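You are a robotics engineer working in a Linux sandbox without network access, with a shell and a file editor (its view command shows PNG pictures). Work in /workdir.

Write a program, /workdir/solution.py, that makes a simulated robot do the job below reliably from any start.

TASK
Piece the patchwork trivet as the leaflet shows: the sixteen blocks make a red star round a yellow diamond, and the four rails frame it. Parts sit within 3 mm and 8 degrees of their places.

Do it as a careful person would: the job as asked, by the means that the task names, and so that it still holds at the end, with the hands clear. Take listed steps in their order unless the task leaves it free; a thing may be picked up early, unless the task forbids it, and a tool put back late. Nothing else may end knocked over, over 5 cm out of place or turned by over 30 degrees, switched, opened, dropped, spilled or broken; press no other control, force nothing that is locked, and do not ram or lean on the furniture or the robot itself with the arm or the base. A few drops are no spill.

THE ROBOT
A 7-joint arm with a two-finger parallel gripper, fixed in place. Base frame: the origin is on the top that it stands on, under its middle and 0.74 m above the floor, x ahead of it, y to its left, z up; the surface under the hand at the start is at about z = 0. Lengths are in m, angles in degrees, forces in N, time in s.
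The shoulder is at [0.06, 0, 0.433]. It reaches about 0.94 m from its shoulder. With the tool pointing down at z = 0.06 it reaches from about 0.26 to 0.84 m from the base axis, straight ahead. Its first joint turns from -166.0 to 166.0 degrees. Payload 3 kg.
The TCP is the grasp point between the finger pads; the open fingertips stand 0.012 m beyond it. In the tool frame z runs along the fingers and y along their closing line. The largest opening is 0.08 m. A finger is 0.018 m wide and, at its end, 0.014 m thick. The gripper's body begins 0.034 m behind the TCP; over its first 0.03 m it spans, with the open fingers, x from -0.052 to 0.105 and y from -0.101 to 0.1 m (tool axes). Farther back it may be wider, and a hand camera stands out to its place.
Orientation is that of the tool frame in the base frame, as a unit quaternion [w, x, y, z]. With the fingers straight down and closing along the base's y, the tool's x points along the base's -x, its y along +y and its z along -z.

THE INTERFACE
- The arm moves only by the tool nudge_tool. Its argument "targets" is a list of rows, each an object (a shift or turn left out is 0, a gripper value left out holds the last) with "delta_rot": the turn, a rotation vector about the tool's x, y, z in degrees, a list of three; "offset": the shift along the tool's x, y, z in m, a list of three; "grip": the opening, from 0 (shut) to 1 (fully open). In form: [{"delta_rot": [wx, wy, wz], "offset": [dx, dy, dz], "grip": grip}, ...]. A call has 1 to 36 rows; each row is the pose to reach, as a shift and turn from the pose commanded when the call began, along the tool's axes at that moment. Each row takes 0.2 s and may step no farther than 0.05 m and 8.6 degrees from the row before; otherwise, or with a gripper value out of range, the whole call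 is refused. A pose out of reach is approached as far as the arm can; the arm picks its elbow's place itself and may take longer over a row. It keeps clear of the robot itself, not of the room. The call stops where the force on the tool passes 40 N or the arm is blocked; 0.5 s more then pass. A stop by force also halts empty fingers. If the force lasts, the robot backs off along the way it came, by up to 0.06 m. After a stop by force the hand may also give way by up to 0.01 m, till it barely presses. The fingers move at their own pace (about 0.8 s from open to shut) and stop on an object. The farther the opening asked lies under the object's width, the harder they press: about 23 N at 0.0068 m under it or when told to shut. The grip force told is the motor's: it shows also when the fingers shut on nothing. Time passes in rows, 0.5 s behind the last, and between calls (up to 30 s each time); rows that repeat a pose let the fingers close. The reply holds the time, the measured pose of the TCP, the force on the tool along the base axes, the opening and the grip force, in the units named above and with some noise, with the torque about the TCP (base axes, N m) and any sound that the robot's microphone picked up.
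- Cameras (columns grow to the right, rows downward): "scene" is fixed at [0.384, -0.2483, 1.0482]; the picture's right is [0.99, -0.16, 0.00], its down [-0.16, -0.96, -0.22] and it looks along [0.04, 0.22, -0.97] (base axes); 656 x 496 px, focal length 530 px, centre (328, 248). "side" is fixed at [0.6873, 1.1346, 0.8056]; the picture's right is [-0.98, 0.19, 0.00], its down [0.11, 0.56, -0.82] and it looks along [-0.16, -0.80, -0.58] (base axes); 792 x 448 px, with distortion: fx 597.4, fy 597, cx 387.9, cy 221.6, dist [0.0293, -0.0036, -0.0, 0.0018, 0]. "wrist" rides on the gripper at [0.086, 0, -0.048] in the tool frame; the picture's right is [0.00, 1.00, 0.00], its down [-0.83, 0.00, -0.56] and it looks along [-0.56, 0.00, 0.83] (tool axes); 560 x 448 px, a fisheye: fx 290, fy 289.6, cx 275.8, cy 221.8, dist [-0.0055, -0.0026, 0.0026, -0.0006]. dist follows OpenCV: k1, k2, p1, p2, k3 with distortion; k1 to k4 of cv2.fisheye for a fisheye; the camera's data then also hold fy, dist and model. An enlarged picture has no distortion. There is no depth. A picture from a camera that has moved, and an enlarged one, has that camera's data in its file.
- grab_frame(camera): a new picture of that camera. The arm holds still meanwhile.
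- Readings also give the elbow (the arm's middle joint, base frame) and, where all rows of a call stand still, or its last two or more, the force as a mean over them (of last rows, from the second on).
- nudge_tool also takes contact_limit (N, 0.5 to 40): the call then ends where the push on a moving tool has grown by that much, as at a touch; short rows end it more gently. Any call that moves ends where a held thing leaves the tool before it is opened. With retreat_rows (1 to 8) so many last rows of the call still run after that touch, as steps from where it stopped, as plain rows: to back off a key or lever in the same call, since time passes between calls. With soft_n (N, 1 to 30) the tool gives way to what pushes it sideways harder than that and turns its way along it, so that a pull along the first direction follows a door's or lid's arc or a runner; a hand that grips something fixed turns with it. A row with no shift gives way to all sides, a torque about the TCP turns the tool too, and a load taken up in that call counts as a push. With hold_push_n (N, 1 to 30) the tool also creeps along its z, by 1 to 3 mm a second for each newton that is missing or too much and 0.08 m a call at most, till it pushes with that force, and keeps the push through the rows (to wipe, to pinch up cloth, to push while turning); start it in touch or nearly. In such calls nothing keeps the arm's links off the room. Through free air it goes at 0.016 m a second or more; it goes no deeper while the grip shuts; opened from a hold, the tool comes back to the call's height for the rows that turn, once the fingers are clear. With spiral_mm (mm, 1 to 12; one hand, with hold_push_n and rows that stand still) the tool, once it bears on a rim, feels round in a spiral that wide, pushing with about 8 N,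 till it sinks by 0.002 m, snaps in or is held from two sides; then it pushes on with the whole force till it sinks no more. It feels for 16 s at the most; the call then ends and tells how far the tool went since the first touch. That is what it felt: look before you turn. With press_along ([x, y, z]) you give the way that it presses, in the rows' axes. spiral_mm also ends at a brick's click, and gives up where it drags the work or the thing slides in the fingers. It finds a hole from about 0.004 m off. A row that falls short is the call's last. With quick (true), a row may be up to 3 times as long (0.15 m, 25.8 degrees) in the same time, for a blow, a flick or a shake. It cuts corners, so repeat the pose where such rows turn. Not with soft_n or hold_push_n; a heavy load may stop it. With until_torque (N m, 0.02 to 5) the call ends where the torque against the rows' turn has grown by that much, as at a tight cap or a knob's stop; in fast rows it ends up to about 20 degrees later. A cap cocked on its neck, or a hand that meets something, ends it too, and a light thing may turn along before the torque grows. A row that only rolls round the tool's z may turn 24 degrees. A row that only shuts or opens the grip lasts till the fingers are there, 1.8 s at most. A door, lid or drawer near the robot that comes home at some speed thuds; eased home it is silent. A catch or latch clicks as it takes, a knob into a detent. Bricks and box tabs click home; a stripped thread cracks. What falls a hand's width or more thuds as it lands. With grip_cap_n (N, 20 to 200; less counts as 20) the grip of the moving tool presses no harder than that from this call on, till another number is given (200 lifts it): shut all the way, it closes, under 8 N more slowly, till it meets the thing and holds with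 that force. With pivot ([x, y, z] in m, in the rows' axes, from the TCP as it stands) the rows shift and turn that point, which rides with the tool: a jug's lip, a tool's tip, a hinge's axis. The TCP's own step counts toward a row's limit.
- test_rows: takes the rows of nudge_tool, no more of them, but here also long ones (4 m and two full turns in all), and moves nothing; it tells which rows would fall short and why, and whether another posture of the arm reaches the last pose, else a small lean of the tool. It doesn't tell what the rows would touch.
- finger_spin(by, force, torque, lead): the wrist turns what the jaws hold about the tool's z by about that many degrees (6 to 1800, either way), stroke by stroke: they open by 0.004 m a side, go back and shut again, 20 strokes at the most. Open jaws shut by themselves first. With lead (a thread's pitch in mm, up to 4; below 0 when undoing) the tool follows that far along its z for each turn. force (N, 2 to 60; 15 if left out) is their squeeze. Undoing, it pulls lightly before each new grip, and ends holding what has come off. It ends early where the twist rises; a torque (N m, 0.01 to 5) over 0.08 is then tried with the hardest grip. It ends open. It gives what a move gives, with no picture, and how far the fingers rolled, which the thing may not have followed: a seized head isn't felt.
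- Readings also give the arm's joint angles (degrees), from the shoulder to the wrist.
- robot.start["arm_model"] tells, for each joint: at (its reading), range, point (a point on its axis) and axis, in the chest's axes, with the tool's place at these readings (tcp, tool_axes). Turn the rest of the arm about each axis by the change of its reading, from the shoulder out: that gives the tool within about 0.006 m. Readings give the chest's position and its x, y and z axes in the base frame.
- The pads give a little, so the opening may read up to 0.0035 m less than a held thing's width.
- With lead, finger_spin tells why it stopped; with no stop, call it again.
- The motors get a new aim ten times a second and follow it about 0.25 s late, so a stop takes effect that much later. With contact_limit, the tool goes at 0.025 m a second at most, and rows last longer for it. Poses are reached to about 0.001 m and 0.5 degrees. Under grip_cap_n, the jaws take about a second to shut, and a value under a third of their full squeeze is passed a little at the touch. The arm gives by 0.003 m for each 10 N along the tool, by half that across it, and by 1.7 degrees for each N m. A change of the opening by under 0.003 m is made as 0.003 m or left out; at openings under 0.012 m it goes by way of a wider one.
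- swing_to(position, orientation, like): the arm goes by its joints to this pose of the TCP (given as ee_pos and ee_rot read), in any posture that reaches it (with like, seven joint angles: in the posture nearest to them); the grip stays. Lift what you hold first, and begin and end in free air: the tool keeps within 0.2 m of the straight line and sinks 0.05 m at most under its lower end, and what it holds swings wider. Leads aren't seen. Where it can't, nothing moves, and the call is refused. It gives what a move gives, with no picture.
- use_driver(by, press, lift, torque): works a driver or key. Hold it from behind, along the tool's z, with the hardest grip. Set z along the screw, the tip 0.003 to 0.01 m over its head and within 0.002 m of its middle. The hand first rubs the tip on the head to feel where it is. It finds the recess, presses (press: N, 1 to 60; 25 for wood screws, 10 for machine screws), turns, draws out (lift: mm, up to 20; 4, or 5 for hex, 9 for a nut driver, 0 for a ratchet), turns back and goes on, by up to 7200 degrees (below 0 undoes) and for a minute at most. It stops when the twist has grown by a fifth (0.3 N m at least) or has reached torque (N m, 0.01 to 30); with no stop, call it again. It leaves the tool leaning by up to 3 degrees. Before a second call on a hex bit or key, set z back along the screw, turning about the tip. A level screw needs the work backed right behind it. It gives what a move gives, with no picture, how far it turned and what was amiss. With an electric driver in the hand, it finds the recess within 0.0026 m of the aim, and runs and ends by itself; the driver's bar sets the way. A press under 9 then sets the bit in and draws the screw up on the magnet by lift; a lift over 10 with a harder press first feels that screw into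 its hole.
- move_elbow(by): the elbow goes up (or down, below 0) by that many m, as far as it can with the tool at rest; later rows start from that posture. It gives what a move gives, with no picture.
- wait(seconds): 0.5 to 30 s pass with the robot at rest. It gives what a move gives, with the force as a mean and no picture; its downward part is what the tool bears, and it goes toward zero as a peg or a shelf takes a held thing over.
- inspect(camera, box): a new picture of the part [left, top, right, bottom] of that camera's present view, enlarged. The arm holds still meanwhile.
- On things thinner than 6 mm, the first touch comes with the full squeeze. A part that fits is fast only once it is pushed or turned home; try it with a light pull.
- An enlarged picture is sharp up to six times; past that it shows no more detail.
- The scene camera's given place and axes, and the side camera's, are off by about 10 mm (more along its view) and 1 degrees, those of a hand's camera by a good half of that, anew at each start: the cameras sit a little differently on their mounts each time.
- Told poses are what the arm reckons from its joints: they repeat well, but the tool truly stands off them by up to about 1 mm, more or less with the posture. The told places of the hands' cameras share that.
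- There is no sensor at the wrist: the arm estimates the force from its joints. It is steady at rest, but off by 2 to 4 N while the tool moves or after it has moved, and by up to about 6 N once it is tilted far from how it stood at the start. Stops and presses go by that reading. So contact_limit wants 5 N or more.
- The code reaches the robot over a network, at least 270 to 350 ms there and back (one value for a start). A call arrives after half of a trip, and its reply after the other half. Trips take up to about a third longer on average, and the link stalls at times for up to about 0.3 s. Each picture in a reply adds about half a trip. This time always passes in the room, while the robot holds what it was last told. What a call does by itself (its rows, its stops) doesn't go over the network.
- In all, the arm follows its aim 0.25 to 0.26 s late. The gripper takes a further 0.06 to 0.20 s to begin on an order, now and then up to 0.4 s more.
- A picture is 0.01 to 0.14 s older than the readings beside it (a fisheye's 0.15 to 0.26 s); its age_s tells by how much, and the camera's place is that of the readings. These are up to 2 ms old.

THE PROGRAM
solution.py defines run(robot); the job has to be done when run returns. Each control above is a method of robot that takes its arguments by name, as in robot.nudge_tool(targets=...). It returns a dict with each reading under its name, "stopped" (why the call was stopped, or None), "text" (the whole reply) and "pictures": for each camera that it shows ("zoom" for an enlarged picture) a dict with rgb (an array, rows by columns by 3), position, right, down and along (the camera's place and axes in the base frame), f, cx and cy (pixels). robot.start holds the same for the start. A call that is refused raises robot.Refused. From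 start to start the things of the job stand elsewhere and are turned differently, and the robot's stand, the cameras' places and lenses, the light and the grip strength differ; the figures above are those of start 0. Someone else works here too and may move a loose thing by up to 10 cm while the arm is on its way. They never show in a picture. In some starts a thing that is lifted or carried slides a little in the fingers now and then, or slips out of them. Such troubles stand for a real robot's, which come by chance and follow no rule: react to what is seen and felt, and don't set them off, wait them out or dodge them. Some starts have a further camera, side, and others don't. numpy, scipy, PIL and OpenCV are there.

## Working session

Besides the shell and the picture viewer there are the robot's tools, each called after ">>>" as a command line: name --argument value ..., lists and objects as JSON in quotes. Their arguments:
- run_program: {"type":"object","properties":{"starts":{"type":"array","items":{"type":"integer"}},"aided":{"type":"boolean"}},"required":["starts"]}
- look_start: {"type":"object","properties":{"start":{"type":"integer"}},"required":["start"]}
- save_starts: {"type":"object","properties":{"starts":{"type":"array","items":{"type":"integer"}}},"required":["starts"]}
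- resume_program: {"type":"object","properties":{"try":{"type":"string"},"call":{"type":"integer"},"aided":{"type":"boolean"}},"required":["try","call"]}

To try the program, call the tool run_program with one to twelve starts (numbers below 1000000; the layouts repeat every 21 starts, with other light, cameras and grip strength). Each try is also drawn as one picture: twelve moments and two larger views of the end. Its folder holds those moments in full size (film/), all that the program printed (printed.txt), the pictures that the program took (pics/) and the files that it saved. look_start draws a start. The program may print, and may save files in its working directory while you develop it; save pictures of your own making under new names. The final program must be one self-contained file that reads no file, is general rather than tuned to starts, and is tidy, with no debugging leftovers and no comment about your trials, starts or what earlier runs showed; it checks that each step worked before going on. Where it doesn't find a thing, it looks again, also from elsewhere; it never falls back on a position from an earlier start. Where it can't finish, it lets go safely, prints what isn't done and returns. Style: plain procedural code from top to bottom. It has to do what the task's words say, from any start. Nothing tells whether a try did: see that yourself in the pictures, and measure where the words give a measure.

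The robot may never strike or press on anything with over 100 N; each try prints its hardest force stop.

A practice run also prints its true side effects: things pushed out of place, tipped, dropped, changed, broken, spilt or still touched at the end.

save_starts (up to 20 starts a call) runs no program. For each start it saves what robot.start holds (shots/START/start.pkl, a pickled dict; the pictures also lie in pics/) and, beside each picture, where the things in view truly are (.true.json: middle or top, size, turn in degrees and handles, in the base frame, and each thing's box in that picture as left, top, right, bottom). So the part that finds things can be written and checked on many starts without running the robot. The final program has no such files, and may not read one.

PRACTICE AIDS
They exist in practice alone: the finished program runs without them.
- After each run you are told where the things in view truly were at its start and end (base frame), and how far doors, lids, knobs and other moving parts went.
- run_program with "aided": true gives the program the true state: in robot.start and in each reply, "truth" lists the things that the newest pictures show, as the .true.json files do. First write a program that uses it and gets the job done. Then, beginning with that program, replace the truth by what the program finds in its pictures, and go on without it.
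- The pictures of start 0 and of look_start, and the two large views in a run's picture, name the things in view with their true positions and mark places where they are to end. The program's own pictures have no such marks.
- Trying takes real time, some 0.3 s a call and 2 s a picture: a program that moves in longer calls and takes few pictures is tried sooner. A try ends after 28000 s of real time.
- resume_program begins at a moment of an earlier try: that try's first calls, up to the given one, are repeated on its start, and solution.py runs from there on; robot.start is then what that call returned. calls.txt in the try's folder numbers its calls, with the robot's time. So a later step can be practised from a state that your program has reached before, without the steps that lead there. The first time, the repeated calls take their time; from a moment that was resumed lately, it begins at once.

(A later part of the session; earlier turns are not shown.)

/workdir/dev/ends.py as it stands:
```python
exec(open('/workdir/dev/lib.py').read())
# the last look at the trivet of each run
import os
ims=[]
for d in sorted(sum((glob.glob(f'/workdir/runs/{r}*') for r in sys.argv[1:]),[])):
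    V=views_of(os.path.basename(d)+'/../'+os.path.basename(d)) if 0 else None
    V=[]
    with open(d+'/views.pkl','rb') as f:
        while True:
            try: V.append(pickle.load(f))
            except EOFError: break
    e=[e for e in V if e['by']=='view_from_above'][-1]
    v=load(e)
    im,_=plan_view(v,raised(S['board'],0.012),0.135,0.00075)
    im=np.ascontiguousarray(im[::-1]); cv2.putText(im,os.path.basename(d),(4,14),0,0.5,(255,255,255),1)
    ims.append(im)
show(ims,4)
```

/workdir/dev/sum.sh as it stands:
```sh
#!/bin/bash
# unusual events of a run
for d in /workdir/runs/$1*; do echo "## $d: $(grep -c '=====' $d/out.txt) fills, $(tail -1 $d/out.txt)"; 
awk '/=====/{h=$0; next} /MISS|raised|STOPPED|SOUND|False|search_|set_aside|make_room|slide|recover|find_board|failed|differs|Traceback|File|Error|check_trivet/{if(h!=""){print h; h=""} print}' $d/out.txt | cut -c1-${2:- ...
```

>>> run_program --starts '[106,107,108,111,114,115]'

```text
start 106: the program ran to its end; ended at 1177 s after 687 calls; force stops 0; side effects: none; picture: runs/027_start106/film.png
truly, at the start (base frame, m): trivet backboard middle [0.425, -0.02, 0.013], turned -135.0 degrees; cream quilt block middle [0.731, 0.241, 0.015], turned 132.0 degrees; red and cream quilt block middle [0.511, 0.275, 0.015], turned 8.0 degrees; red and cream quilt block middle [0.679, 0.296, 0.015], turned 134.0 degrees; cream quilt block middle [0.531, 0.174, 0.015], turned -35.0 degrees; red and cream quilt block middle [0.745, 0.085, 0.013], turned 122.0 degrees; blue and yellow quilt block middle [0.275, -0.111, 0.015], turned -40.0 degrees; blue and yellow quilt block middle [0.818, 0.157, 0.013], turned 37.0 degrees; red and cream quilt block middle [0.617, 0.237,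 0.015], turned 44.0 degrees; red and cream quilt block middle [0.669, 0.183, 0.015], turned 41.0 degrees; blue and yellow quilt block middle [0.33, -0.162, 0.015], turned 47.0 degrees; blue and yellow quilt block middle [0.22, -0.06, 0.015], turned -40.0 degrees; red and cream quilt block middle [0.677, 0.049, 0.015], turned -146.0 degrees; cream quilt block middle [0.386, -0.213, 0.015], turned 137.0 degrees; red and cream quilt block middle [0.607, 0.124, 0.015], turned -138.0 degrees; red and cream quilt block middle [0.55, 0.508, 0.007], turned 127.0 degrees
truly, at the end (base frame, m): trivet backboard middle [0.429, -0.005, 0.013], turned -134.0 degrees; cream quilt block middle [0.428, 0.092, 0.018], turned 46.0 degrees; red and cream quilt block middle [0.493, 0.028, 0.018], turned 46.0 degrees; red and cream quilt block middle [0.364, -0.039, 0.018], turned -134.0 degrees; cream quilt block middle [0.43, -0.103, 0.018], turned -134.0 degrees; red and cream quilt block middle [0.363, 0.026, 0.018], turned 46.0 degrees; blue and yellow quilt block middle [0.428, 0.027, 0.018], turned -134.0 degrees; blue and yellow quilt block middle [0.397, -0.006, 0.018], turned -44.0 degrees; red and cream quilt block middle [0.46, 0.06, 0.018], turned -44.0 degrees; red and cream quilt block middle [0.398, -0.072, 0.018], turned 136.0 degrees; blue and yellow quilt block middle [0.461, -0.005, 0.018], turned 135.0 degrees; blue and yellow quilt block middle [0.43, -0.038, 0.018], turned 46.0 degrees; red and cream quilt block middle [0.463, -0.07, 0.018], turned -45.0 degrees; cream quilt block middle [0.526, -0.004, 0.018], turned -134.0 degrees; red and cream quilt block middle [0.494, -0.036, 0.018], turned -134.0 degrees; red and cream quilt block middle [0.395, 0.059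, 0.018], turned 136.0 degrees
Trouble with a cream part: the held thing left the tool; the commanded pose is now the measured one
The trivet is pieced.

start 107: the program ran to its end; ended at 1059 s after 661 calls; force stops 0; side effects: none; picture: runs/027_start107/film.png
truly, at the start (base frame, m): trivet backboard middle [0.396, -0.026, 0.013], turned -137.0 degrees; cream quilt block middle [0.735, 0.211, 0.015], turned 77.0 degrees; red and cream quilt block middle [0.358, 0.271, 0.007], turned -139.0 degrees; red and cream quilt block middle [0.663, 0.27, 0.015], turned 165.0 degrees; cream quilt block middle [0.508, 0.132, 0.015], turned 101.0 degrees; red and cream quilt block middle [0.681, 0.056, 0.015], turned -93.0 degrees; blue and yellow quilt block middle [0.225, -0.128, 0.015], turned 126.0 degrees; blue and yellow quilt block middle [0.776, 0.152, 0.015], turned 148.0 degrees; red and cream quilt block middle [0.608, 0.219, 0.015], turned 176.0 degrees; red and cream quilt block middle [0.645, 0.154, 0.015], turned 42.0 degrees; blue and yellow quilt block middle [0.289, -0.181, 0.015], turned 46.0 degrees; blue and yellow quilt block middle [0.181, -0.077, 0.015], turned -42.0 degrees; red and cream quilt block middle [0.619, 0.006, 0.015], turned 124.0 degrees; cream quilt block middle [0.37, -0.236, 0.015], turned -99.0 degrees; red and cream quilt block middle [0.576, 0.09, 0.015], turned 121.0 degrees; red and cream quilt block middle [0.461, 0.307, 0.007], turned -77.0 degrees
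truly, at the end (base frame, m): trivet backboard middle [0.396, -0.027, 0.013], turned -138.0 degrees; cream quilt block middle [0.298, -0.022, 0.018], turned -137.0 degrees; red and cream quilt block middle [0.425, -0.093, 0.018], turned -48.0 degrees; red and cream quilt block middle [0.332, 0.009, 0.018], turned 43.0 degrees; cream quilt block middle [0.493, -0.03, 0.018], turned 132.0 degrees; red and cream quilt block middle [0.462, 0.003, 0.018], turned 43.0 degrees; blue and yellow quilt block middle [0.363, -0.025, 0.018], turned -48.0 degrees; blue and yellow quilt block middle [0.398, 0.006, 0.018], turned -137.0 degrees; red and cream quilt block middle [0.329, -0.056, 0.018], turned -138.0 degrees; red and cream quilt block middle [0.431, 0.037, 0.018], turned -47.0 degrees; blue and yellow quilt block middle [0.429, -0.028, 0.018], turned 132.0 degrees; blue and yellow quilt block middle [0.395, -0.059, 0.018], turned 42.0 degrees; red and cream quilt block middle [0.36, -0.09, 0.018], turned 132.0 degrees; cream quilt block middle [0.391, -0.124, 0.018], turned -138.0 degrees; red and cream quilt block middle [0.459, -0.062, 0.018], turned -138.0 degrees; red and cream quilt block middle [0.366, 0.04, 0.018], turned 132.0 degrees
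The trivet is pieced.

start 108: the program ran to its end; ended at 953 s after 585 calls; force stops 0; side effects: none; picture: runs/027_start108/film.png
truly, at the start (base frame, m): trivet backboard middle [0.426, -0.026, 0.013], turned -136.0 degrees; cream quilt block middle [0.705, 0.214, 0.015], turned 134.0 degrees; red and cream quilt block middle [0.384, 0.274, 0.007], turned 77.0 degrees; red and cream quilt block middle [0.652, 0.267, 0.015], turned 135.0 degrees; cream quilt block middle [0.532, 0.147, 0.015], turned -132.0 degrees; red and cream quilt block middle [0.675, 0.066, 0.015], turned 142.0 degrees; blue and yellow quilt block middle [0.267, -0.132, 0.015], turned 41.0 degrees; blue and yellow quilt block middle [0.766, 0.124, 0.015], turned -125.0 degrees; red and cream quilt block middle [0.592, 0.207, 0.015], turned 46.0 degrees; red and cream quilt block middle [0.688, 0.145, 0.015], turned -39.0 degrees; blue and yellow quilt block middle [0.301, -0.191, 0.015], turned 45.0 degrees; blue and yellow quilt block middle [0.207, -0.083, 0.015], turned -115.0 degrees; red and cream quilt block middle [0.623, 0.009, 0.015], turned -172.0 degrees; cream quilt block middle [0.395, -0.236, 0.014], turned -154.0 degrees; red and cream quilt block middle [0.574, 0.064, 0.015], turned 120.0 degrees; red and cream quilt block middle [0.434, 0.417, 0.007], turned -41.0 degrees
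truly, at the end (base frame, m): trivet backboard middle [0.428, -0.016, 0.013], turned -138.0 degrees; cream quilt block middle [0.434, 0.082, 0.018], turned 42.0 degrees; red and cream quilt block middle [0.464, 0.047, 0.018], turned -48.0 degrees; red and cream quilt block middle [0.399, 0.051, 0.018], turned 132.0 degrees; cream quilt block middle [0.525, -0.022, 0.018], turned -138.0 degrees; red and cream quilt block middle [0.495, 0.013, 0.018], turned 42.0 degrees; blue and yellow quilt block middle [0.396, -0.013, 0.018], turned -49.0 degrees; blue and yellow quilt block middle [0.43, 0.017, 0.018], turned -138.0 degrees; red and cream quilt block middle [0.392, -0.08, 0.018], turned 132.0 degrees; red and cream quilt block middle [0.361, -0.046, 0.018], turned -138.0 degrees; blue and yellow quilt block middle [0.461, -0.018, 0.018], turned 131.0 degrees; blue and yellow quilt block middle [0.426, -0.048, 0.018], turned 41.0 degrees; red and cream quilt block middle [0.457, -0.082, 0.018], turned -48.0 degrees; cream quilt block middle [0.423, -0.113, 0.018], turned -138.0 degrees; red and cream quilt block middle [0.491, -0.052, 0.018], turned -139.0 degrees; red and cream quilt block middle [0.366, 0.02, 0.018], turned 41.0 degrees
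The trivet is pieced.

start 111: the program ran to its end; ended at 1009 s after 612 calls; force stops 1, the hardest at 40 N; side effects: none; picture: runs/027_start111/film.png
truly, at the start (base frame, m): trivet backboard middle [0.443, -0.016, 0.013], turned -48.0 degrees; cream quilt block middle [0.733, 0.25, 0.015], turned 135.0 degrees; red and cream quilt block middle [0.442, 0.428, 0.007], turned -87.0 degrees; red and cream quilt block middle [0.678, 0.301, 0.015], turned 137.0 degrees; cream quilt block middle [0.562, 0.178, 0.015], turned -130.0 degrees; red and cream quilt block middle [0.736, 0.1, 0.015], turned -54.0 degrees; blue and yellow quilt block middle [0.278, -0.108, 0.015], turned -40.0 degrees; blue and yellow quilt block middle [0.779, 0.169, 0.015], turned -168.0 degrees; red and cream quilt block middle [0.624, 0.249, 0.015], turned -29.0 degrees; red and cream quilt block middle [0.688, 0.142, 0.015], turned -139.0 degrees; blue and yellow quilt block middle [0.34, -0.154, 0.015], turned -29.0 degrees; blue and yellow quilt block middle [0.224, -0.057, 0.015], turned -41.0 degrees; red and cream quilt block middle [0.67, 0.075, 0.015], turned 137.0 degrees; cream quilt block middle [0.386, -0.224, 0.015], turned -37.0 degrees; red and cream quilt block middle [0.616, 0.126, 0.015], turned -135.0 degrees; red and cream quilt block middle [0.524, 0.519, 0.007], turned 87.0 degrees
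truly, at the end (base frame, m): trivet backboard middle [0.435, -0.012, 0.013], turned -51.0 degrees; cream quilt block middle [0.339, -0.003, 0.018], turned 129.0 degrees; red and cream quilt block middle [0.475, 0.049, 0.018], turned -51.0 degrees; red and cream quilt block middle [0.396, -0.073, 0.018], turned 129.0 degrees; cream quilt block middle [0.446, 0.085, 0.018], turned -141.0 degrees; red and cream quilt block middle [0.374, 0.026, 0.018], turned 39.0 degrees; blue and yellow quilt block middle [0.403, -0.009, 0.018], turned -51.0 degrees; blue and yellow quilt block middle [0.439, 0.02, 0.018], turned -141.0 degrees; red and cream quilt block middle [0.504, 0.013, 0.018], turned 39.0 degrees; red and cream quilt block middle [0.462, -0.081, 0.018], turned -50.0 degrees; blue and yellow quilt block middle [0.432, -0.045, 0.018], turned 39.0 degrees; blue and yellow quilt block middle [0.468, -0.016, 0.018], turned 129.0 degrees; red and cream quilt block middle [0.41, 0.055, 0.018], turned 129.0 degrees; cream quilt block middle [0.532, -0.023, 0.018], turned 39.0 degrees; red and cream quilt block middle [0.497, -0.051, 0.018], turned -140.0 degrees; red and cream quilt block middle [0.368, -0.038, 0.018], turned -141.0 degrees
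Trouble with a blue part: the held thing left the tool; the commanded pose is now the measured one
The trivet is pieced.

start 114: the program ran to its end; ended at 1273 s after 755 calls; force stops 0; side effects: none; picture: runs/027_start114/film.png
truly, at the start (base frame, m): trivet backboard middle [0.457, -0.024, 0.013], turned -136.0 degrees; cream quilt block middle [0.741, 0.249, 0.015], turned 134.0 degrees; red and cream quilt block middle [0.575, 0.295, 0.015], turned 135.0 degrees; red and cream quilt block middle [0.703, 0.328, 0.015], turned 137.0 degrees; cream quilt block middle [0.567, 0.182, 0.015], turned -132.0 degrees; red and cream quilt block middle [0.719, 0.131, 0.015], turned 0.0 degrees; blue and yellow quilt block middle [0.283, -0.102, 0.015], turned -42.0 degrees; blue and yellow quilt block middle [0.823, 0.184, 0.015], turned -55.0 degrees; red and cream quilt block middle [0.628, 0.242, 0.015], turned 46.0 degrees; red and cream quilt block middle [0.681, 0.189, 0.015], turned 42.0 degrees; blue and yellow quilt block middle [0.336, -0.155, 0.015], turned 45.0 degrees; blue and yellow quilt block middle [0.23, -0.049, 0.015], turned -43.0 degrees; red and cream quilt block middle [0.674, 0.076, 0.015], turned 136.0 degrees; cream quilt block middle [0.389, -0.208, 0.015], turned 135.0 degrees; red and cream quilt block middle [0.621, 0.129, 0.015], turned -137.0 degrees; red and cream quilt block middle [0.523, 0.221, 0.015], turned -131.0 degrees
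truly, at the end (base frame, m): trivet backboard middle [0.439, 0.005, 0.013], turned -132.0 degrees; cream quilt block middle [0.341, 0.001, 0.018], turned 137.0 degrees; red and cream quilt block middle [0.404, 0.068, 0.018], turned 138.0 degrees; red and cream quilt block middle [0.373, 0.034, 0.018], turned 47.0 degrees; cream quilt block middle [0.444, -0.092, 0.018], turned 137.0 degrees; red and cream quilt block middle [0.503, 0.04, 0.018], turned 48.0 degrees; blue and yellow quilt block middle [0.407, 0.004, 0.018], turned -42.0 degrees; blue and yellow quilt block middle [0.438, 0.038, 0.018], turned -132.0 degrees; red and cream quilt block middle [0.376, -0.03, 0.018], turned -132.0 degrees; red and cream quilt block middle [0.469, 0.072, 0.018], turned -42.0 degrees; blue and yellow quilt block middle [0.472, 0.007, 0.018], turned 137.0 degrees; blue and yellow quilt block middle [0.44, -0.027, 0.018], turned 47.0 degrees; red and cream quilt block middle [0.41, -0.061, 0.018], turned 137.0 degrees; cream quilt block middle [0.536, 0.01, 0.018], turned 138.0 degrees; red and cream quilt block middle [0.506, -0.024, 0.018], turned -133.0 degrees; red and cream quilt block middle [0.474, -0.059, 0.018], turned -43.0 degrees
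Trouble with a rail part: the hand has no room at the seat
Trouble with a rail part: the hand has no room at the seat
Trouble with a rail part: the hand has no room at the seat
Trouble with a rail part: the hand has no room at the seat
Trouble with a rail part: the hand has no room at the seat
Trouble with a rail part: the hand has no room at the seat
Trouble with a rail part: the hand has no room at the seat
Trouble with a rail part: the hand has no room at the seat
Trouble with a rail part: the hand has no room at the seat
Trouble with a rail part: the hand has no room at the seat
Trouble with a rail part: the hand has no room at the seat
Trouble with a rail part: the hand has no room at the seat
Trouble with a rail part: the hand has no room at the seat
Trouble with a rail part: the hand has no room at the seat
Trouble with a rail part: the hand has no room at the seat
Trouble with a rail part: the hand has no room at the seat
Trouble with a rail part: the hand has no room at the seat
Trouble with a rail part: the hand has no room at the seat
Not done: no part at seats 17 (rail)

start 115: the program ran to its end; ended at 977 s after 606 calls; force stops 0; side effects: none; picture: runs/027_start115/film.png
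truly, at the start (base frame, m): trivet backboard middle [0.442, -0.008, 0.013], turned 35.0 degrees; cream quilt block middle [0.771, 0.238, 0.015], turned 110.0 degrees; red and cream quilt block middle [0.504, 0.204, 0.015], turned -38.0 degrees; red and cream quilt block middle [0.677, 0.325, 0.015], turned -19.0 degrees; cream quilt block middle [0.567, 0.182, 0.015], turned -132.0 degrees; red and cream quilt block middle [0.734, 0.136, 0.015], turned -44.0 degrees; blue and yellow quilt block middle [0.266, -0.108, 0.015], turned -39.0 degrees; blue and yellow quilt block middle [0.834, 0.174, 0.014], turned 31.0 degrees; red and cream quilt block middle [0.628, 0.242, 0.015], turned 46.0 degrees; red and cream quilt block middle [0.681, 0.189, 0.015], turned 42.0 degrees; blue and yellow quilt block middle [0.322, -0.158, 0.015], turned 48.0 degrees; blue and yellow quilt block middle [0.21, -0.058, 0.015], turned -40.0 degrees; red and cream quilt block middle [0.658, 0.054, 0.015], turned -101.0 degrees; cream quilt block middle [0.377, -0.208, 0.015], turned 138.0 degrees; red and cream quilt block middle [0.62, 0.129, 0.015], turned -137.0 degrees; red and cream quilt block middle [0.436, 0.404, 0.007], turned -160.0 degrees
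truly, at the end (base frame, m): trivet backboard middle [0.442, -0.009, 0.013], turned 35.0 degrees; cream quilt block middle [0.346, 0.009, 0.018], turned 125.0 degrees; red and cream quilt block middle [0.501, -0.052, 0.018], turned -145.0 degrees; red and cream quilt block middle [0.383, 0.035, 0.018], turned 34.0 degrees; cream quilt block middle [0.425, -0.105, 0.018], turned 125.0 degrees; red and cream quilt block middle [0.372, -0.029, 0.018], turned -146.0 degrees; blue and yellow quilt block middle [0.448, 0.024, 0.018], turned -145.0 degrees; blue and yellow quilt block middle [0.409, -0.003, 0.018], turned -55.0 degrees; red and cream quilt block middle [0.486, 0.05, 0.018], turned -55.0 degrees; red and cream quilt block middle [0.398, -0.066, 0.018], turned 125.0 degrees; blue and yellow quilt block middle [0.474, -0.015, 0.018], turned 125.0 degrees; blue and yellow quilt block middle [0.436, -0.041, 0.018], turned 35.0 degrees; red and cream quilt block middle [0.511, 0.012, 0.018], turned 35.0 degrees; cream quilt block middle [0.538, -0.026, 0.018], turned -145.0 degrees; red and cream quilt block middle [0.462, -0.078, 0.018], turned -55.0 degrees; red and cream quilt block middle [0.422, 0.061, 0.018], turned 125.0 degrees
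The trivet is pieced.
```

```bash
cd /workdir && dev/sum.sh 027 150 22 | grep -v "swing raised\|posture differs\|find_board_again $"; python dev/ends.py 027_start106 027_start107 027_start108 027_start111 027_start114 027_start115
```

```text
## /workdir/runs/027_start106: 20 fills, 1047| 1177 END
  66|   76 find_board_again -> (426.8 -19.8 11.3 y45.3 t0.0)
  92|   76 fill ('=========', 0, 'cream')
 118|  108 set_aside (278.2 -82.8 66.5 y139.7 t39.9)
 131|  123 set_aside -> ('(352.4 229.6 75.3 y-150.0 t40.0)', 'blue', '(351.9 229.2 14.1 y-150.1 t0.0)')
 222|  236 fill ('=========', 3, 'cream')
 238|  254 STOPPED the held thing left the tool; the commanded pose is now the measured one (459.9 -75.8 69.5 y153.3 t0.5) [-0.4, 0.3, 0.2]
 238|  254 travel failed the held thing left the tool; the commanded pose is now the measured one (426.7 -117.1 67.7 y135.2 t0.0) [-18.  31.  -0. 152.
 238|  254 lower_onto_seat raised RuntimeError('the held thing left the tool; the commanded pose is now the measured one')
 238|  254 recover (459.9 -75.8 69.5 y153.3 t0.5)
 239|  256 search_near (('cream',), array([460.5, -74.4,  69.6]))
 250|  263 search_near -> ('v36', [])
 256|  272 find_board_again -> (426.8 -19.7 11.3 y-134.6 t0.0)
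 274|  291 set_aside (463.5 -70.5 97.0 y155.6 t0.4)
 287|  307 search_near (('tumbled',), array([401.6, 305.3,  15.1]))
 298|  315 search_near -> ('v41', ['cream(402.0 303.7 19.2 y30.1 t0.0)', 'blue(351.4 230.0 15.5 y-150.1 t0.0)', 'red(512.0 275.0 22.1 y-171.9 t2.5)'])
 298|  315 set_aside -> ('(397.7 307.2 208.5 y150.1 t20.0)', 'cream', '(402.0 303.7 19.2 y30.1 t0.0)')
 469|  535 fill ('=========', 9, 'blue')
 477|  548 pick -> (False, 0.0, '(820.3 154.2 80.3 y-143.6 t0.2)', None)
## /workdir/runs/027_start107: 20 fills,  979| 1059 END
  66|   73 find_board_again -> (394.3 -26.6 11.5 y42.7 t0.0)
  88|   73 fill ('=========', 0, 'cream')
 126|  110 set_aside (225.0 -110.7 65.6 y-177.2 t50.4)
 136|  122 set_aside -> ('(316.0 172.5 75.2 y-165.0 t50.0)', 'blue', '(320.0 173.8 14.4 y149.9 t0.0)')
 431|  486 fill ('=========', 10, 'blue')
 627|  729 fill ('=========', 16, 'rail')
 645|  753 measure_grip -> (False, 'v74', '(-20.0 0.0 5.5 r[0. 0. 0.])')
 645|  753 lower_onto_seat -> (False, '(457.2 -109.5 66.6 y-137.5 t0.1)', '(-0.1 -0.4 35.6 y0.1 t0.1)')
 645|  753 set_aside (457.2 -109.5 66.6 y-137.5 t0.1)
 655|  768 set_aside -> ('(384.3 254.9 76.4 y-119.9 t0.3)', 'rail', '(394.6 272.7 15.6 y-119.9 t0.0)')
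 739|  849 fill ('=========', 18, 'rail')
 796|  901 fill ('=========', 19, 'rail')
 809|  919 set_aside (165.1 -369.5 80.4 y-44.0 t0.1)
 830|  939 set_aside -> ('(463.2 337.4 72.4 y30.3 t0.1)', 'rail', '(394.2 298.4 15.0 y30.3 t0.0)')
 861|  967 sink_swaying -> ('MISS', '(365.8 -151.3 43.6 y-48.0 t0.3)', [0.8, 1.3, 3.0])
 883|  981 sink_swaying -> ('MISS', '(366.7 -150.5 44.4 y-48.6 t0.1)', [2.0, 0.6, 3.8])
 903|  993 sink_swaying -> ('MISS', '(365.7 -150.8 43.5 y-48.0 t0.5)', [1.1, 0.9, 0.9])
## /workdir/runs/027_start108: 20 fills,  880|  953 END
  73|   80 find_board_again -> (425.3 -25.9 11.7 y43.9 t0.0)
 108|   80 fill ('=========', 0, 'cream')
 135|  113 set_aside (259.3 -113.4 66.8 y154.5 t40.2)
 145|  124 set_aside -> ('(325.4 174.3 75.1 y-179.9 t39.6)', 'blue', '(325.4 173.9 14.3 y90.1 t0.0)')
 447|  496 fill ('=========', 10, 'blue')
 636|  738 fill ('=========', 16, 'rail')
 636|  738 make_room [np.float64(inf), np.float64(0.8), np.float64(1.5), np.float64(1.3)]
 638|  738 slide_board (array([ 7.7, 12.9,  0. ]), '(419.4 101.2 27.7 y-69.7 t0.0)')
 669|  765 find_board_again -> (427.6 -15.6 11.7 y-138.1 t0.0)
 669|  765 make_room -> (427.6 -15.6 11.7 y-138.1 t0.0)
 824|  905 fill ('=========', 19, 'rail')
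 880|  952 check_trivet -> ('v89', [1, 1, 1, 1, 1, 1, 1, 1, 1, 1, 1, 1, 1, 1, 1, 1, 1, 1, 1, 1])
## /workdir/runs/027_start111: 20 fills,  914| 1009 END
  66|   75 find_board_again -> (442.0 -16.8 11.0 y41.9 t0.0)
  93|   75 fill ('=========', 0, 'cream')
 115|   98 STOPPED stopped in row 8: the force on the tool passed its limit at 40 N (the readings are from after the stop); the commanded pose is now 
 122|  106 set_aside (288.0 -85.6 66.3 y139.3 t29.9)
 136|  120 set_aside -> ('(352.0 214.0 74.0 y-150.1 t29.8)', 'blue', '(342.4 208.6 13.7 y-150.1 t0.0)')
 281|  295 fill ('=========', 5, 'blue')
 284|  298 look_at_part -> (False, 'v39', '(339.3 -154.3 21.9 y151.2 t0.0)', '0.22')
 303|  322 STOPPED the held thing left the tool; the commanded pose is now the measured one (472.2 -29.2 67.4 y142.4 t0.2) [1.2, 0.4, 0.8]
 303|  322 travel failed the held thing left the tool; the commanded pose is now the measured one (474.3 -19.1 67.8 y131.8 t0.0) [ -3.  32.  -0. 147. 
 303|  322 lower_onto_seat raised RuntimeError('the held thing left the tool; the commanded pose is now the measured one')
 303|  322 recover (472.2 -29.2 67.4 y142.4 t0.2)
 303|  323 search_near (('blue',), array([472.1, -29.1,  67.4]))
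 314|  330 search_near -> ('v43', [])
 320|  339 find_board_again -> (441.6 -16.8 11.0 y-138.3 t0.0)
 335|  356 set_aside (461.4 -16.7 92.9 y-143.1 t5.6)
 346|  370 search_near (('tumbled',), array([391.7, 283.2,  17.5]))
 356|  377 search_near -> ('v48', ['blue(389.6 280.1 20.3 y-60.1 t8.6)', 'blue(343.5 209.5 22.0 y-150.5 t5.2)'])
 356|  377 set_aside -> ('(388.2 285.1 207.6 y149.8 t20.1)', 'blue', '(389.6 280.1 20.3 y-60.1 t8.6)')
 536|  608 fill ('=========', 11, 'red')
## /workdir/runs/027_start114: 22 fills, 1252| 1272 END
  73|   85 find_board_again -> (456.9 -25.1 12.1 y44.5 t0.0)
 112|   85 fill ('=========', 0, 'cream')
 138|  122 set_aside (288.3 -68.4 66.8 y137.6 t39.9)
 151|  136 set_aside -> ('(357.0 200.4 75.7 y-150.2 t39.9)', 'blue', '(357.4 200.0 14.3 y-150.2 t0.0)')
 457|  515 fill ('=========', 10, 'blue')
 500|  565 fill ('=========', 11, 'red')
 656|  765 fill ('=========', 16, 'rail')
 657|  765 make_room [np.float64(inf), np.float64(0.8), np.float64(1.2), np.float64(1.0)]
 660|  765 slide_board (array([-24.4,  25.1,   0. ]), '(451.0 101.5 28.1 y110.6 t0.0)')
 700|  792 find_board_again -> (444.1 -1.7 12.1 y-131.0 t0.0)
 700|  792 make_room -> (444.1 -1.7 12.1 y-131.0 t0.0)
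 700|  792 make_room [np.float64(inf), np.float64(0.8), np.float64(1.3), np.float64(1.1)]
 703|  792 slide_board (array([-8.5,  3.5,  0. ]), '(460.8 -127.2 28.1 y115.3 t0.0)')
 733|  816 find_board_again -> (438.9 1.3 12.1 y-132.6 t0.0)
 733|  816 make_room -> (438.9 1.3 12.1 y-132.6 t0.0)
 733|  816 make_room [np.float64(inf), np.float64(0.8), np.float64(1.4), np.float64(1.2)]
 736|  816 slide_board (array([-0.1,  2.5,  0. ]), '(452.0 -124.6 28.1 y113.7 t0.0)')
## /workdir/runs/027_start115: 20 fills,  890|  976 END
  65|   71 find_board_again -> (442.3 -5.9 11.6 y35.0 t0.0)
  90|   71 fill ('=========', 0, 'cream')
 117|  104 set_aside (266.3 -78.1 67.0 y140.5 t40.3)
 129|  117 set_aside -> ('(317.0 194.5 76.6 y-149.8 t40.0)', 'blue', '(317.2 194.8 14.6 y-149.9 t0.0)')
 425|  475 fill ('=========', 10, 'blue')
 434|  488 pick -> (False, 0.0, '(835.4 174.3 83.5 y-149.5 t11.9)', None)
 454|  509 set_aside (822.9 165.6 83.9 y-151.4 t16.4)
 469|  524 set_aside -> ('(377.7 174.3 74.5 y30.1 t11.9)', 'blue', '(366.7 167.8 14.5 y30.1 t0.0)')
 631|  725 fill ('=========', 15, 'cream')
 636|  732 pick -> (False, 0.0, '(772.9 240.2 84.7 y-159.6 t11.8)', None)
 647|  747 set_aside (766.6 237.9 81.6 y-159.5 t12.0)
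 657|  760 set_aside -> ('(411.3 314.6 73.7 y-150.0 t12.2)', 'cream', '(416.2 318.6 14.4 y29.8 t0.0)')
 684|  795 fill ('=========', 16, 'rail')
 688|  800 look_at_part -> (False, 'v76', '(249.8 -180.1 22.6 y-42.1 t0.0)', '0.22')
 734|  839 fill ('=========', 17, 'rail')
 840|  931 fill ('=========', 19, 'rail')
 889|  975 check_trivet -> ('v90', [1, 1, 1, 1, 1, 1, 1, 1, 1, 1, 1, 1, 1, 1, 1, 1, 1, 1, 1, 1])
```

View /workdir/tmp/a.png

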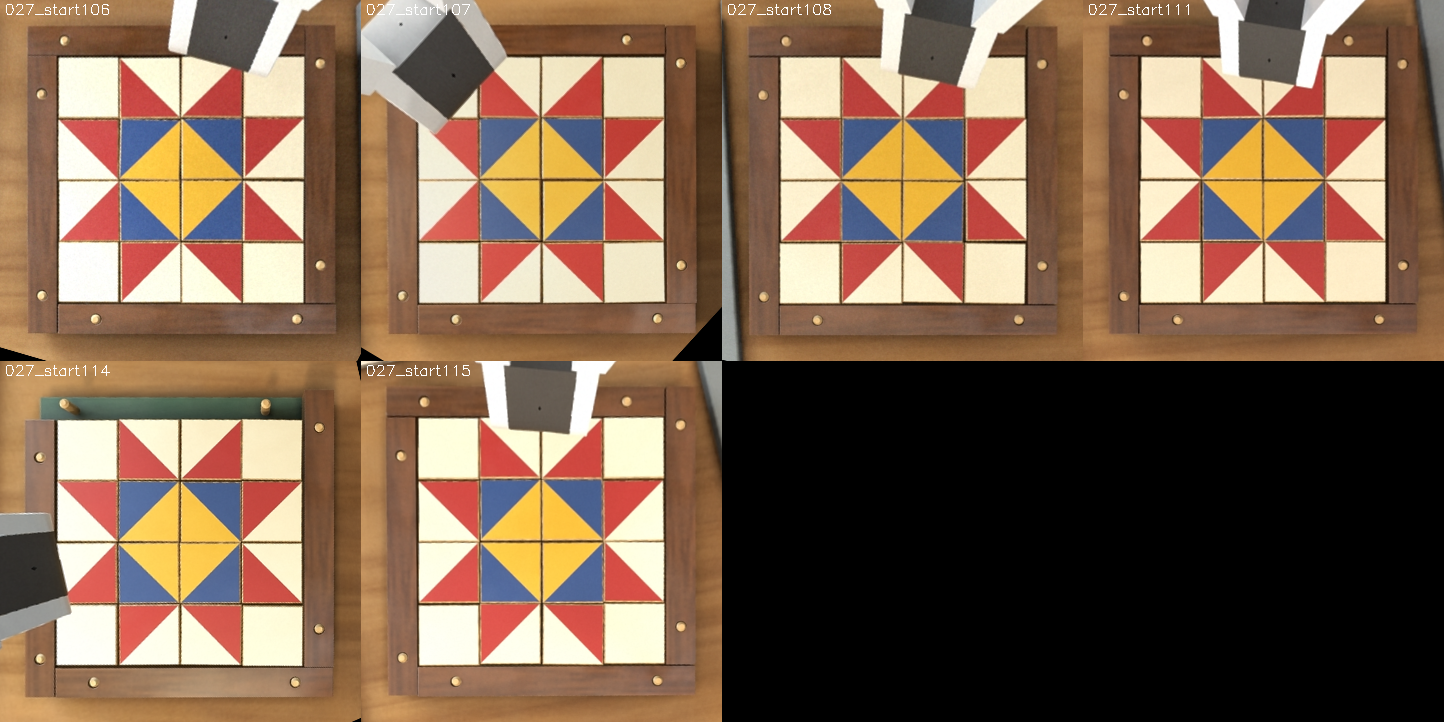

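View /workdir/runs/027_start114/film.png

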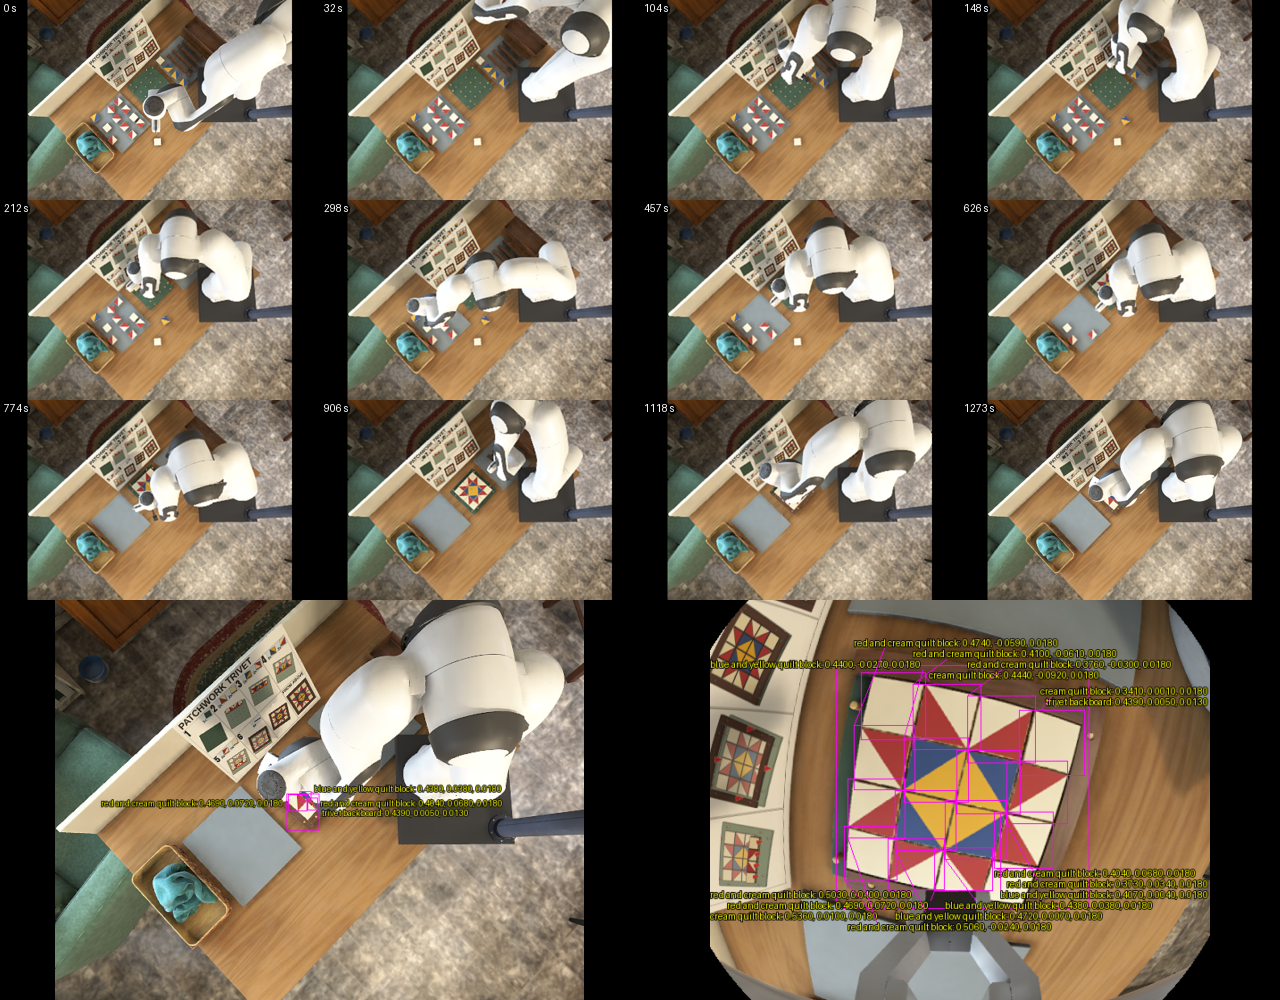

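```bash
cd /workdir; cat src/h_job.py
```

```text
# ---------------------------------------------------------------- picking

def grasp(turn, along, lean, depth):
    """A hand pose in a part's frame: the fingertips' lowest edge is depth under its top and along from its middle."""
    hand = hand_pose((0, 0, 0), 0, lean)
    edge = carry(hand, (-0.009 * np.clip(lean / 30, -1, 1), 0, TIP))
    return spin(turn) @ pose((along - edge[0], 0, -depth - tip_height(hand))) @ hand


def fine_grasps(kind):
    """Shallow grasps, from which a part can be let down beside its neighbours: poses and costs, by turn and variant."""
    if kind == "rail":
        turns, shifts, depth = (0, 180), (0, 0.02, 0.04, 0.06), 0.007
    else:
        turns, shifts, depth = (0, 90, 180, 270), (0, -0.009, 0.009), 0.0055
    variants = [(along, lean) for along in shifts for lean in (0, -12, 12, 25, 40)]
    hands = [[grasp(turn, along, lean, depth + abs(lean) * 4e-5) for along, lean in variants] for turn in turns]
    return np.array(hands), np.array([[abs(along) / max(shifts) + abs(lean) / 8 for along, lean in variants]] * len(turns))


def coarse_grasps(kind):
    """Grasps at any lean, and for blocks at any turn, to bring a part out of an awkward place."""
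    turns, shifts = ((0, 180), np.arange(-0.08, 0.09, 0.02)) if kind == "rail" else (range(0, 360, 15), (0, -0.007, 0.007, -0.014, 0.014))
    choices = [(turn, along, lean, depth) for turn in turns for along in shifts for lean in (0, -12, 15, 30, 40, 50, 57)
               for depth in (0.009, 0.006) if turn % 90 == 0 or abs(along) < 0.01]
    costs = [1.5 * (turn % 45 > 0) + 1.0 * (turn % 90 > 0) + 0.6 * abs(along) / max(shifts) + abs(lean) / 60 + 0.5 * (depth < 0.008)
             for turn, along, lean, depth in choices]
    return np.array([grasp(*choice) for choice in choices]), np.array(costs)


def turning_grasps():
    """Grasps by a block's near end with the hand leaning far over, from which it can be stood on an edge."""
    return np.array([grasp(turn, -0.01, 50, 0.009) for turn in range(0, 360, 90)]), np.zeros(4)


def grip_widths(kind, hands):
    """How wide a part is along the closing line, for hand poses in its frame."""
    return 2 * np.abs(hands[:, :2, 1]) @ half_size(kind)[:2]


def plan_pick(part, grasps, costs):
    """The best way to take the part with one of the grasps, or None."""
    kind, at = part["kind"], part["at"]
    if tilt_of(at) < 2.5:
        at = levelled(at, at[2, 3])
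    grasps, costs = grasps[np.isfinite(costs)], costs[np.isfinite(costs)]
    hands, widths = at @ grasps, grip_widths(kind, grasps)
    load = carry_all(inverse(grasps), part_points(kind, np.eye(4)))
    outward = pose(np.array(polar(0.06, azimuth(at[:3, 3]), 0.038)) - (SHOULDER[0], 0, 0))
    hovers = ((0, raised(hands, 0.055)), (0.4, outward @ hands), (0.5, raised(hands, 0.025) @ pose((0, 0, -0.05))))
    best = None
    for (hover_cost, hover), (gap_cost, gap) in itertools.product(hovers, ((0, 0.012), (0.6, 0.006))):
        worth = np.flatnonzero(costs + hover_cost + gap_cost < (best["cost"] if best else np.inf))
        if not len(worth):
            continue
        ways = np.stack([hover, raised(hands, 0.022), hands], 1)[worth]
        awkward, joints = rate_ways(ways, widths[worth] + gap, load[worth], part)
        total = awkward + costs[worth] + hover_cost + gap_cost + detour(ways[:, 0], joints)
        k = total.argmin()
        if total[k] < (best["cost"] if best else np.inf):
            best = {"cost": total[k], "way": ways[k], "joints": joints[k], "at": at, "width": widths[worth[k]], "gap": gap}
    return best


def in_reach(way):
    return "would fall short" not in S["robot"].test_rows(targets=rows_through(way, 0.02))


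def look_at_part(part):
    """Measure the part and its neighbours from close by. Returns whether it is where it was thought to be."""
    kind, point = part["kind"], part["at"][:3, 3]
    view = look(point, 0.13 if kind == "rail" else 0.075)
    sightings = find_parts(view, point, 0.09)
    own = [seen for seen in sightings if seen["kind"] == kind and apart(seen["at"], part["at"]) < 0.018]
    own = own[0] if own else measure_part(view, kind, part["at"])
    remember(sightings)
    if own:
        part.update(own)
    return bool(own)


def look_again_for(part):
    forget(part)
    search_near(part["at"][:3, 3], part["kind"])


def holding():
    return S["opening"] > 0.012


def hover_over(part, grasps, costs):
    """Bring the shut fingers above the part and measure it from there. Returns the plan for taking it, or None."""
    if S["opening"] > 0.003:
        set_grip(0)
    looked = False
    for attempt in range(5):
        plan = plan_pick(part, grasps, costs)
        if plan is None:
            return None
        if looked and nearly_at(plan["way"][0]):
            if in_reach(plan["way"]):
                return plan
            S["shunned"].append(plan["way"][-1])
            continue
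        S["shunned"].append(plan["way"][-1])
        if not nearly_at(plan["way"][0]):
            travel(plan["way"][0], plan["joints"])
        looked = has_fallen(part) or look_at_part(part)
        if not looked:  # the shut fingers may hide it
            set_grip(plan["width"] + plan["gap"])
            looked = look_at_part(part)
            set_grip(0)
        if not looked:
            look_again_for(part)
            return None
        S["shunned"].pop()
    return None


def feel_top(part, plan):
    """Correct the part's pose by a touch on its top, as a picture tells its height too roughly. Returns whether it was felt."""
    hover, low, hand = plan["way"]
    depth = -tip_height(inverse(plan["at"]) @ hand)
    if move(hover, low, raised(hand, depth + 0.006)) or not feel(raised(hand, depth - 0.008)):
        return False
    part["at"] = along_sight(plan["at"], part["eye"], tip_height(inverse(plan["at"]) @ S["hand"]))
    move(part["at"] @ inverse(plan["at"]) @ raised(hand, depth + 0.004))
    return True


def close_on(part, plan):
    """Go down from above the part and grip it. Returns whether that worked."""
    in_hand = inverse(plan["way"][-1]) @ plan["at"]
    if not has_fallen(part) and not feel_top(part, plan):
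        return False
    hand = part["at"] @ inverse(in_hand)
    set_grip(plan["width"] + plan["gap"])
    if has_fallen(part) and move(*plan["way"][:2], contact_limit=10):
        return False
    if feel(hand, step=0.003) and S["hand"][2, 3] > hand[2, 3] + 0.0015:
        return False
    if set_grip(0) or not 2 * half_size(part["kind"])[1] - 0.004 < S["opening"] < plan["width"] + 0.003:
        set_grip(plan["width"] + plan["gap"])
        return False
    in_hand[[0, 2], 3] = (inverse(S["hand"]) @ part["at"])[[0, 2], 3]
    S["held"] = {"kind": part["kind"], "at": in_hand}
    forget(part)
    return True


def pick(part, grasps, costs):
    """Take the part with the best of the grasps. Returns whether the hand now holds it."""
    plan = hover_over(part, grasps, costs)
    if plan is None:
        return False
    hover, low, hand = plan["way"]
    taken = close_on(part, plan)
    stopped = move(raised(S["hand"], low[2, 3] - S["hand"][2, 3]), hover, step=0.012)
    if not stopped and not nearly_at(hover):
        stopped = move(hover, step=0.012)
    if stopped or taken and not holding():
        raise RuntimeError(stopped or "the part slipped out")
    if not taken:
        S["shunned"].append(hand)
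        find_board_again()
        look_again_for(part)
    return taken


def measure_grip():
    """Measure how the part sits in the fingers, as it may have slid. Returns whether it is fit to be seated so."""
    kind, in_hand = S["held"]["kind"], S["held"]["at"]
    view = look(carry(S["hand"], (0.05 if kind == "rail" else 0.01, 0, 0.008)), 0.05)
    spread = (0.004, 0.0004, 0.003, 0.3, 3, 0.6) if abs(in_hand[1, 1]) > 0.7 else (0.0004, 0.004, 0.003, 3, 0.3, 0.6)
    best = 0.6, None
    for pitch in (0, -10, 10, -22, 22, -36, 36):
        for x, z in itertools.product((0, -0.006, 0.006, -0.012, 0.012), (0, 0.003)):
            guess = pose((x, 0, z + 0.01), (0, pitch, 0)) @ pose((0, 0, -0.01)) @ in_hand
            T, share = fit_part(view, kind, view["hand"] @ guess, (0.004, 0.003, 0.002, 0.001), spread, 0.0002, held=True)
            if share > best[0] + 0.02:
                best = share, inverse(view["hand"]) @ T
        if best[0] > 0.68:
            break
    if best[1] is None:
        return False
    at, rise = best[1], (inverse(best[1]) @ in_hand)[2, 3]
    if kind != "rail" and abs(rise) < 0.0012:  # it has not slid, and the touch told its height better than a picture does
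        at = along_sight(at, np.array(CAMERA_AT), rise)
    S["held"]["at"] = at
    return tilt_of(at @ inverse(in_hand)) < 6 and tip_height(inverse(at)) < -0.0012


# ---------------------------------------------------------------- setting a part aside, to take it anew

def mapped_surface(points):
    """For each set of points: the height under them if it is all flat and low (else nan), and that of its highest bump."""
    heights = S["heights"][map_cell(points)]
    least, low, middle, high, most = np.percentile(heights, (0, 10, 50, 90, 100), axis=-1)
    return np.where((least > -0.015) & (most < 0.016) & (high - low < 0.005), middle, np.nan), most - middle


def free_places(kind):
    """Poses on the table with room all round for a part, the handiest first, and their costs."""
    hx, hy, _ = half_size(kind)
    ticks = np.arange(-0.45, 0.46, 0.025)
    spots = np.stack(np.meshgrid(ticks, ticks, [0]), -1).reshape(-1, 3) + S["board"][:3, 3]
    spots = spots[(radius_of(spots) > 0.31) & (radius_of(spots) < 0.68)]
    places = np.array([pose(spot, (0, 0, turn)) for spot in spots for turn in range(0, 360, 30)])
    around = carry_all(places, box_points((-hx - 0.024, -hy - 0.024, 0), (hx + 0.024, hy + 0.024, 0), 0.012))
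    room = np.minimum(low_distance(around, board_boxes(S["board"]) + loose_boxes()), tall_distance(around) - 0.05).min(1)
    places[:, 2, 3], bump = mapped_surface(around)
    costs = 4 * abs(radius_of(places[:, :3, 3]) - 0.45) + 300 * np.maximum(bump - 0.003, 0)
    costs += sum(weight * np.linalg.norm(places[:, :2, 3] - T[:2, 3], axis=1) for weight, T in ((3, S["board"]), (2, S["hand"])))
    free = np.flatnonzero(np.isfinite(places[:, 2, 3]) & (room > 0.004))
    free = free[np.argsort(costs[free])[:500]]
    return places[free], costs[free]


def lower_till_touch():
    """Lower the held part until it rests on something."""
    lowest = carry(S["hand"], held_points())[:, 2].min()
    touched = feel(raised(S["hand"], min(0.0, 0.014 - lowest)), step=0.005) or feel(raised(S["hand"], -0.035), step=0.002)
    if not touched or not holding():
        raise RuntimeError("the part could not be set down")


def lower_at_free_place(pitches, then=()):
    """Rest the held part on a free place, pitched by the first of the angles that leaves the hand room.

    There must also be room for the hand to lean by each of the angles in then.
    """
    places, costs = free_places(S["held"]["kind"])
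    for pitch in pitches if len(places) else ():
        hands = places @ inverse(S["held"]["at"]) @ pose(turn=(0, -pitch, 0))
        points = carry_all(hands, held_points())
        hands[:, :3, 3] += places[:, :3, 3] - np.column_stack([points[..., :2].mean(1), points[..., 2].min(1)])
        ways = np.stack([raised(hands, 0.055), raised(hands, 0.02), hands] + [hands @ pose(turn=(0, lean, 0)) for lean in then], 1)
        awkward, joints = rate_ways(ways, S["opening"], held_points())
        best = (awkward + costs + np.abs(joints - S["joints"]).max(1) / 200).argmin()
        if np.isfinite(awkward[best]):
            travel(ways[best, 0], joints[best])
            lower_till_touch()
            return
    raise RuntimeError("there is no room to set the part down")


def release():
    """Open the fingers a little. Returns where the part was."""
    at = S["hand"] @ S["held"]["at"]
    set_grip(S["opening"] + 0.012)
    S["held"] = None
    return at


def set_aside(pitches=(0, 10, -10, 20, -20, 30, -30, 40, -40, 50, -50)):
    """Put the held part down where there is room on all sides, and see how it lies."""
    kind = S["held"]["kind"]
    lower_at_free_place(pitches)
    at = release()
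    move(raised(S["hand"], 0.055))
    if kind in UNNAMED:
        set_grip(0)
        search_near(at[:3, 3], kind)
    else:
        top = part_points(kind, at)[:, 2].min() + half_size(kind)[2]
        S["parts"].append({"kind": kind, "at": levelled(at, top), "doubt": 1.0})


def turn_over():
    """Stand the held, upside-down block on an edge, grip it anew leaning the other way, and lay it down face up."""
    lower_at_free_place((88, 84, 80), then=(25, 50, 70))
    at = release()
    middle = carry(at, (0, 0, -BLOCK_THICK / 2))
    stopped = move(hand_pose(middle + (0, 0, 0.014), yaw_of(S["hand"]), 35), step=0.005, contact_limit=12) or set_grip(0)
    if stopped or not holding():
        raise RuntimeError("the block did not stay on its edge")
    S["held"] = {"kind": "blank", "at": inverse(S["hand"]) @ at}
    move(raised(S["hand"], 0.045), step=0.012)
    set_aside((170, 160, 150, 140, 130))


def move_out(part):
    """Take the part in any way that works and set it down in the open, face up if possible. Returns whether there was a way."""
    if part["kind"] == "blank" and plan_pick(part, *turning_grasps()):
        if pick(part, *turning_grasps()):
            turn_over()
        return True
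    grasps, costs = coarse_grasps(part["kind"])
    if not plan_pick(part, grasps, costs):
        return False
    if pick(part, grasps, costs):
        set_aside()
    return True
```

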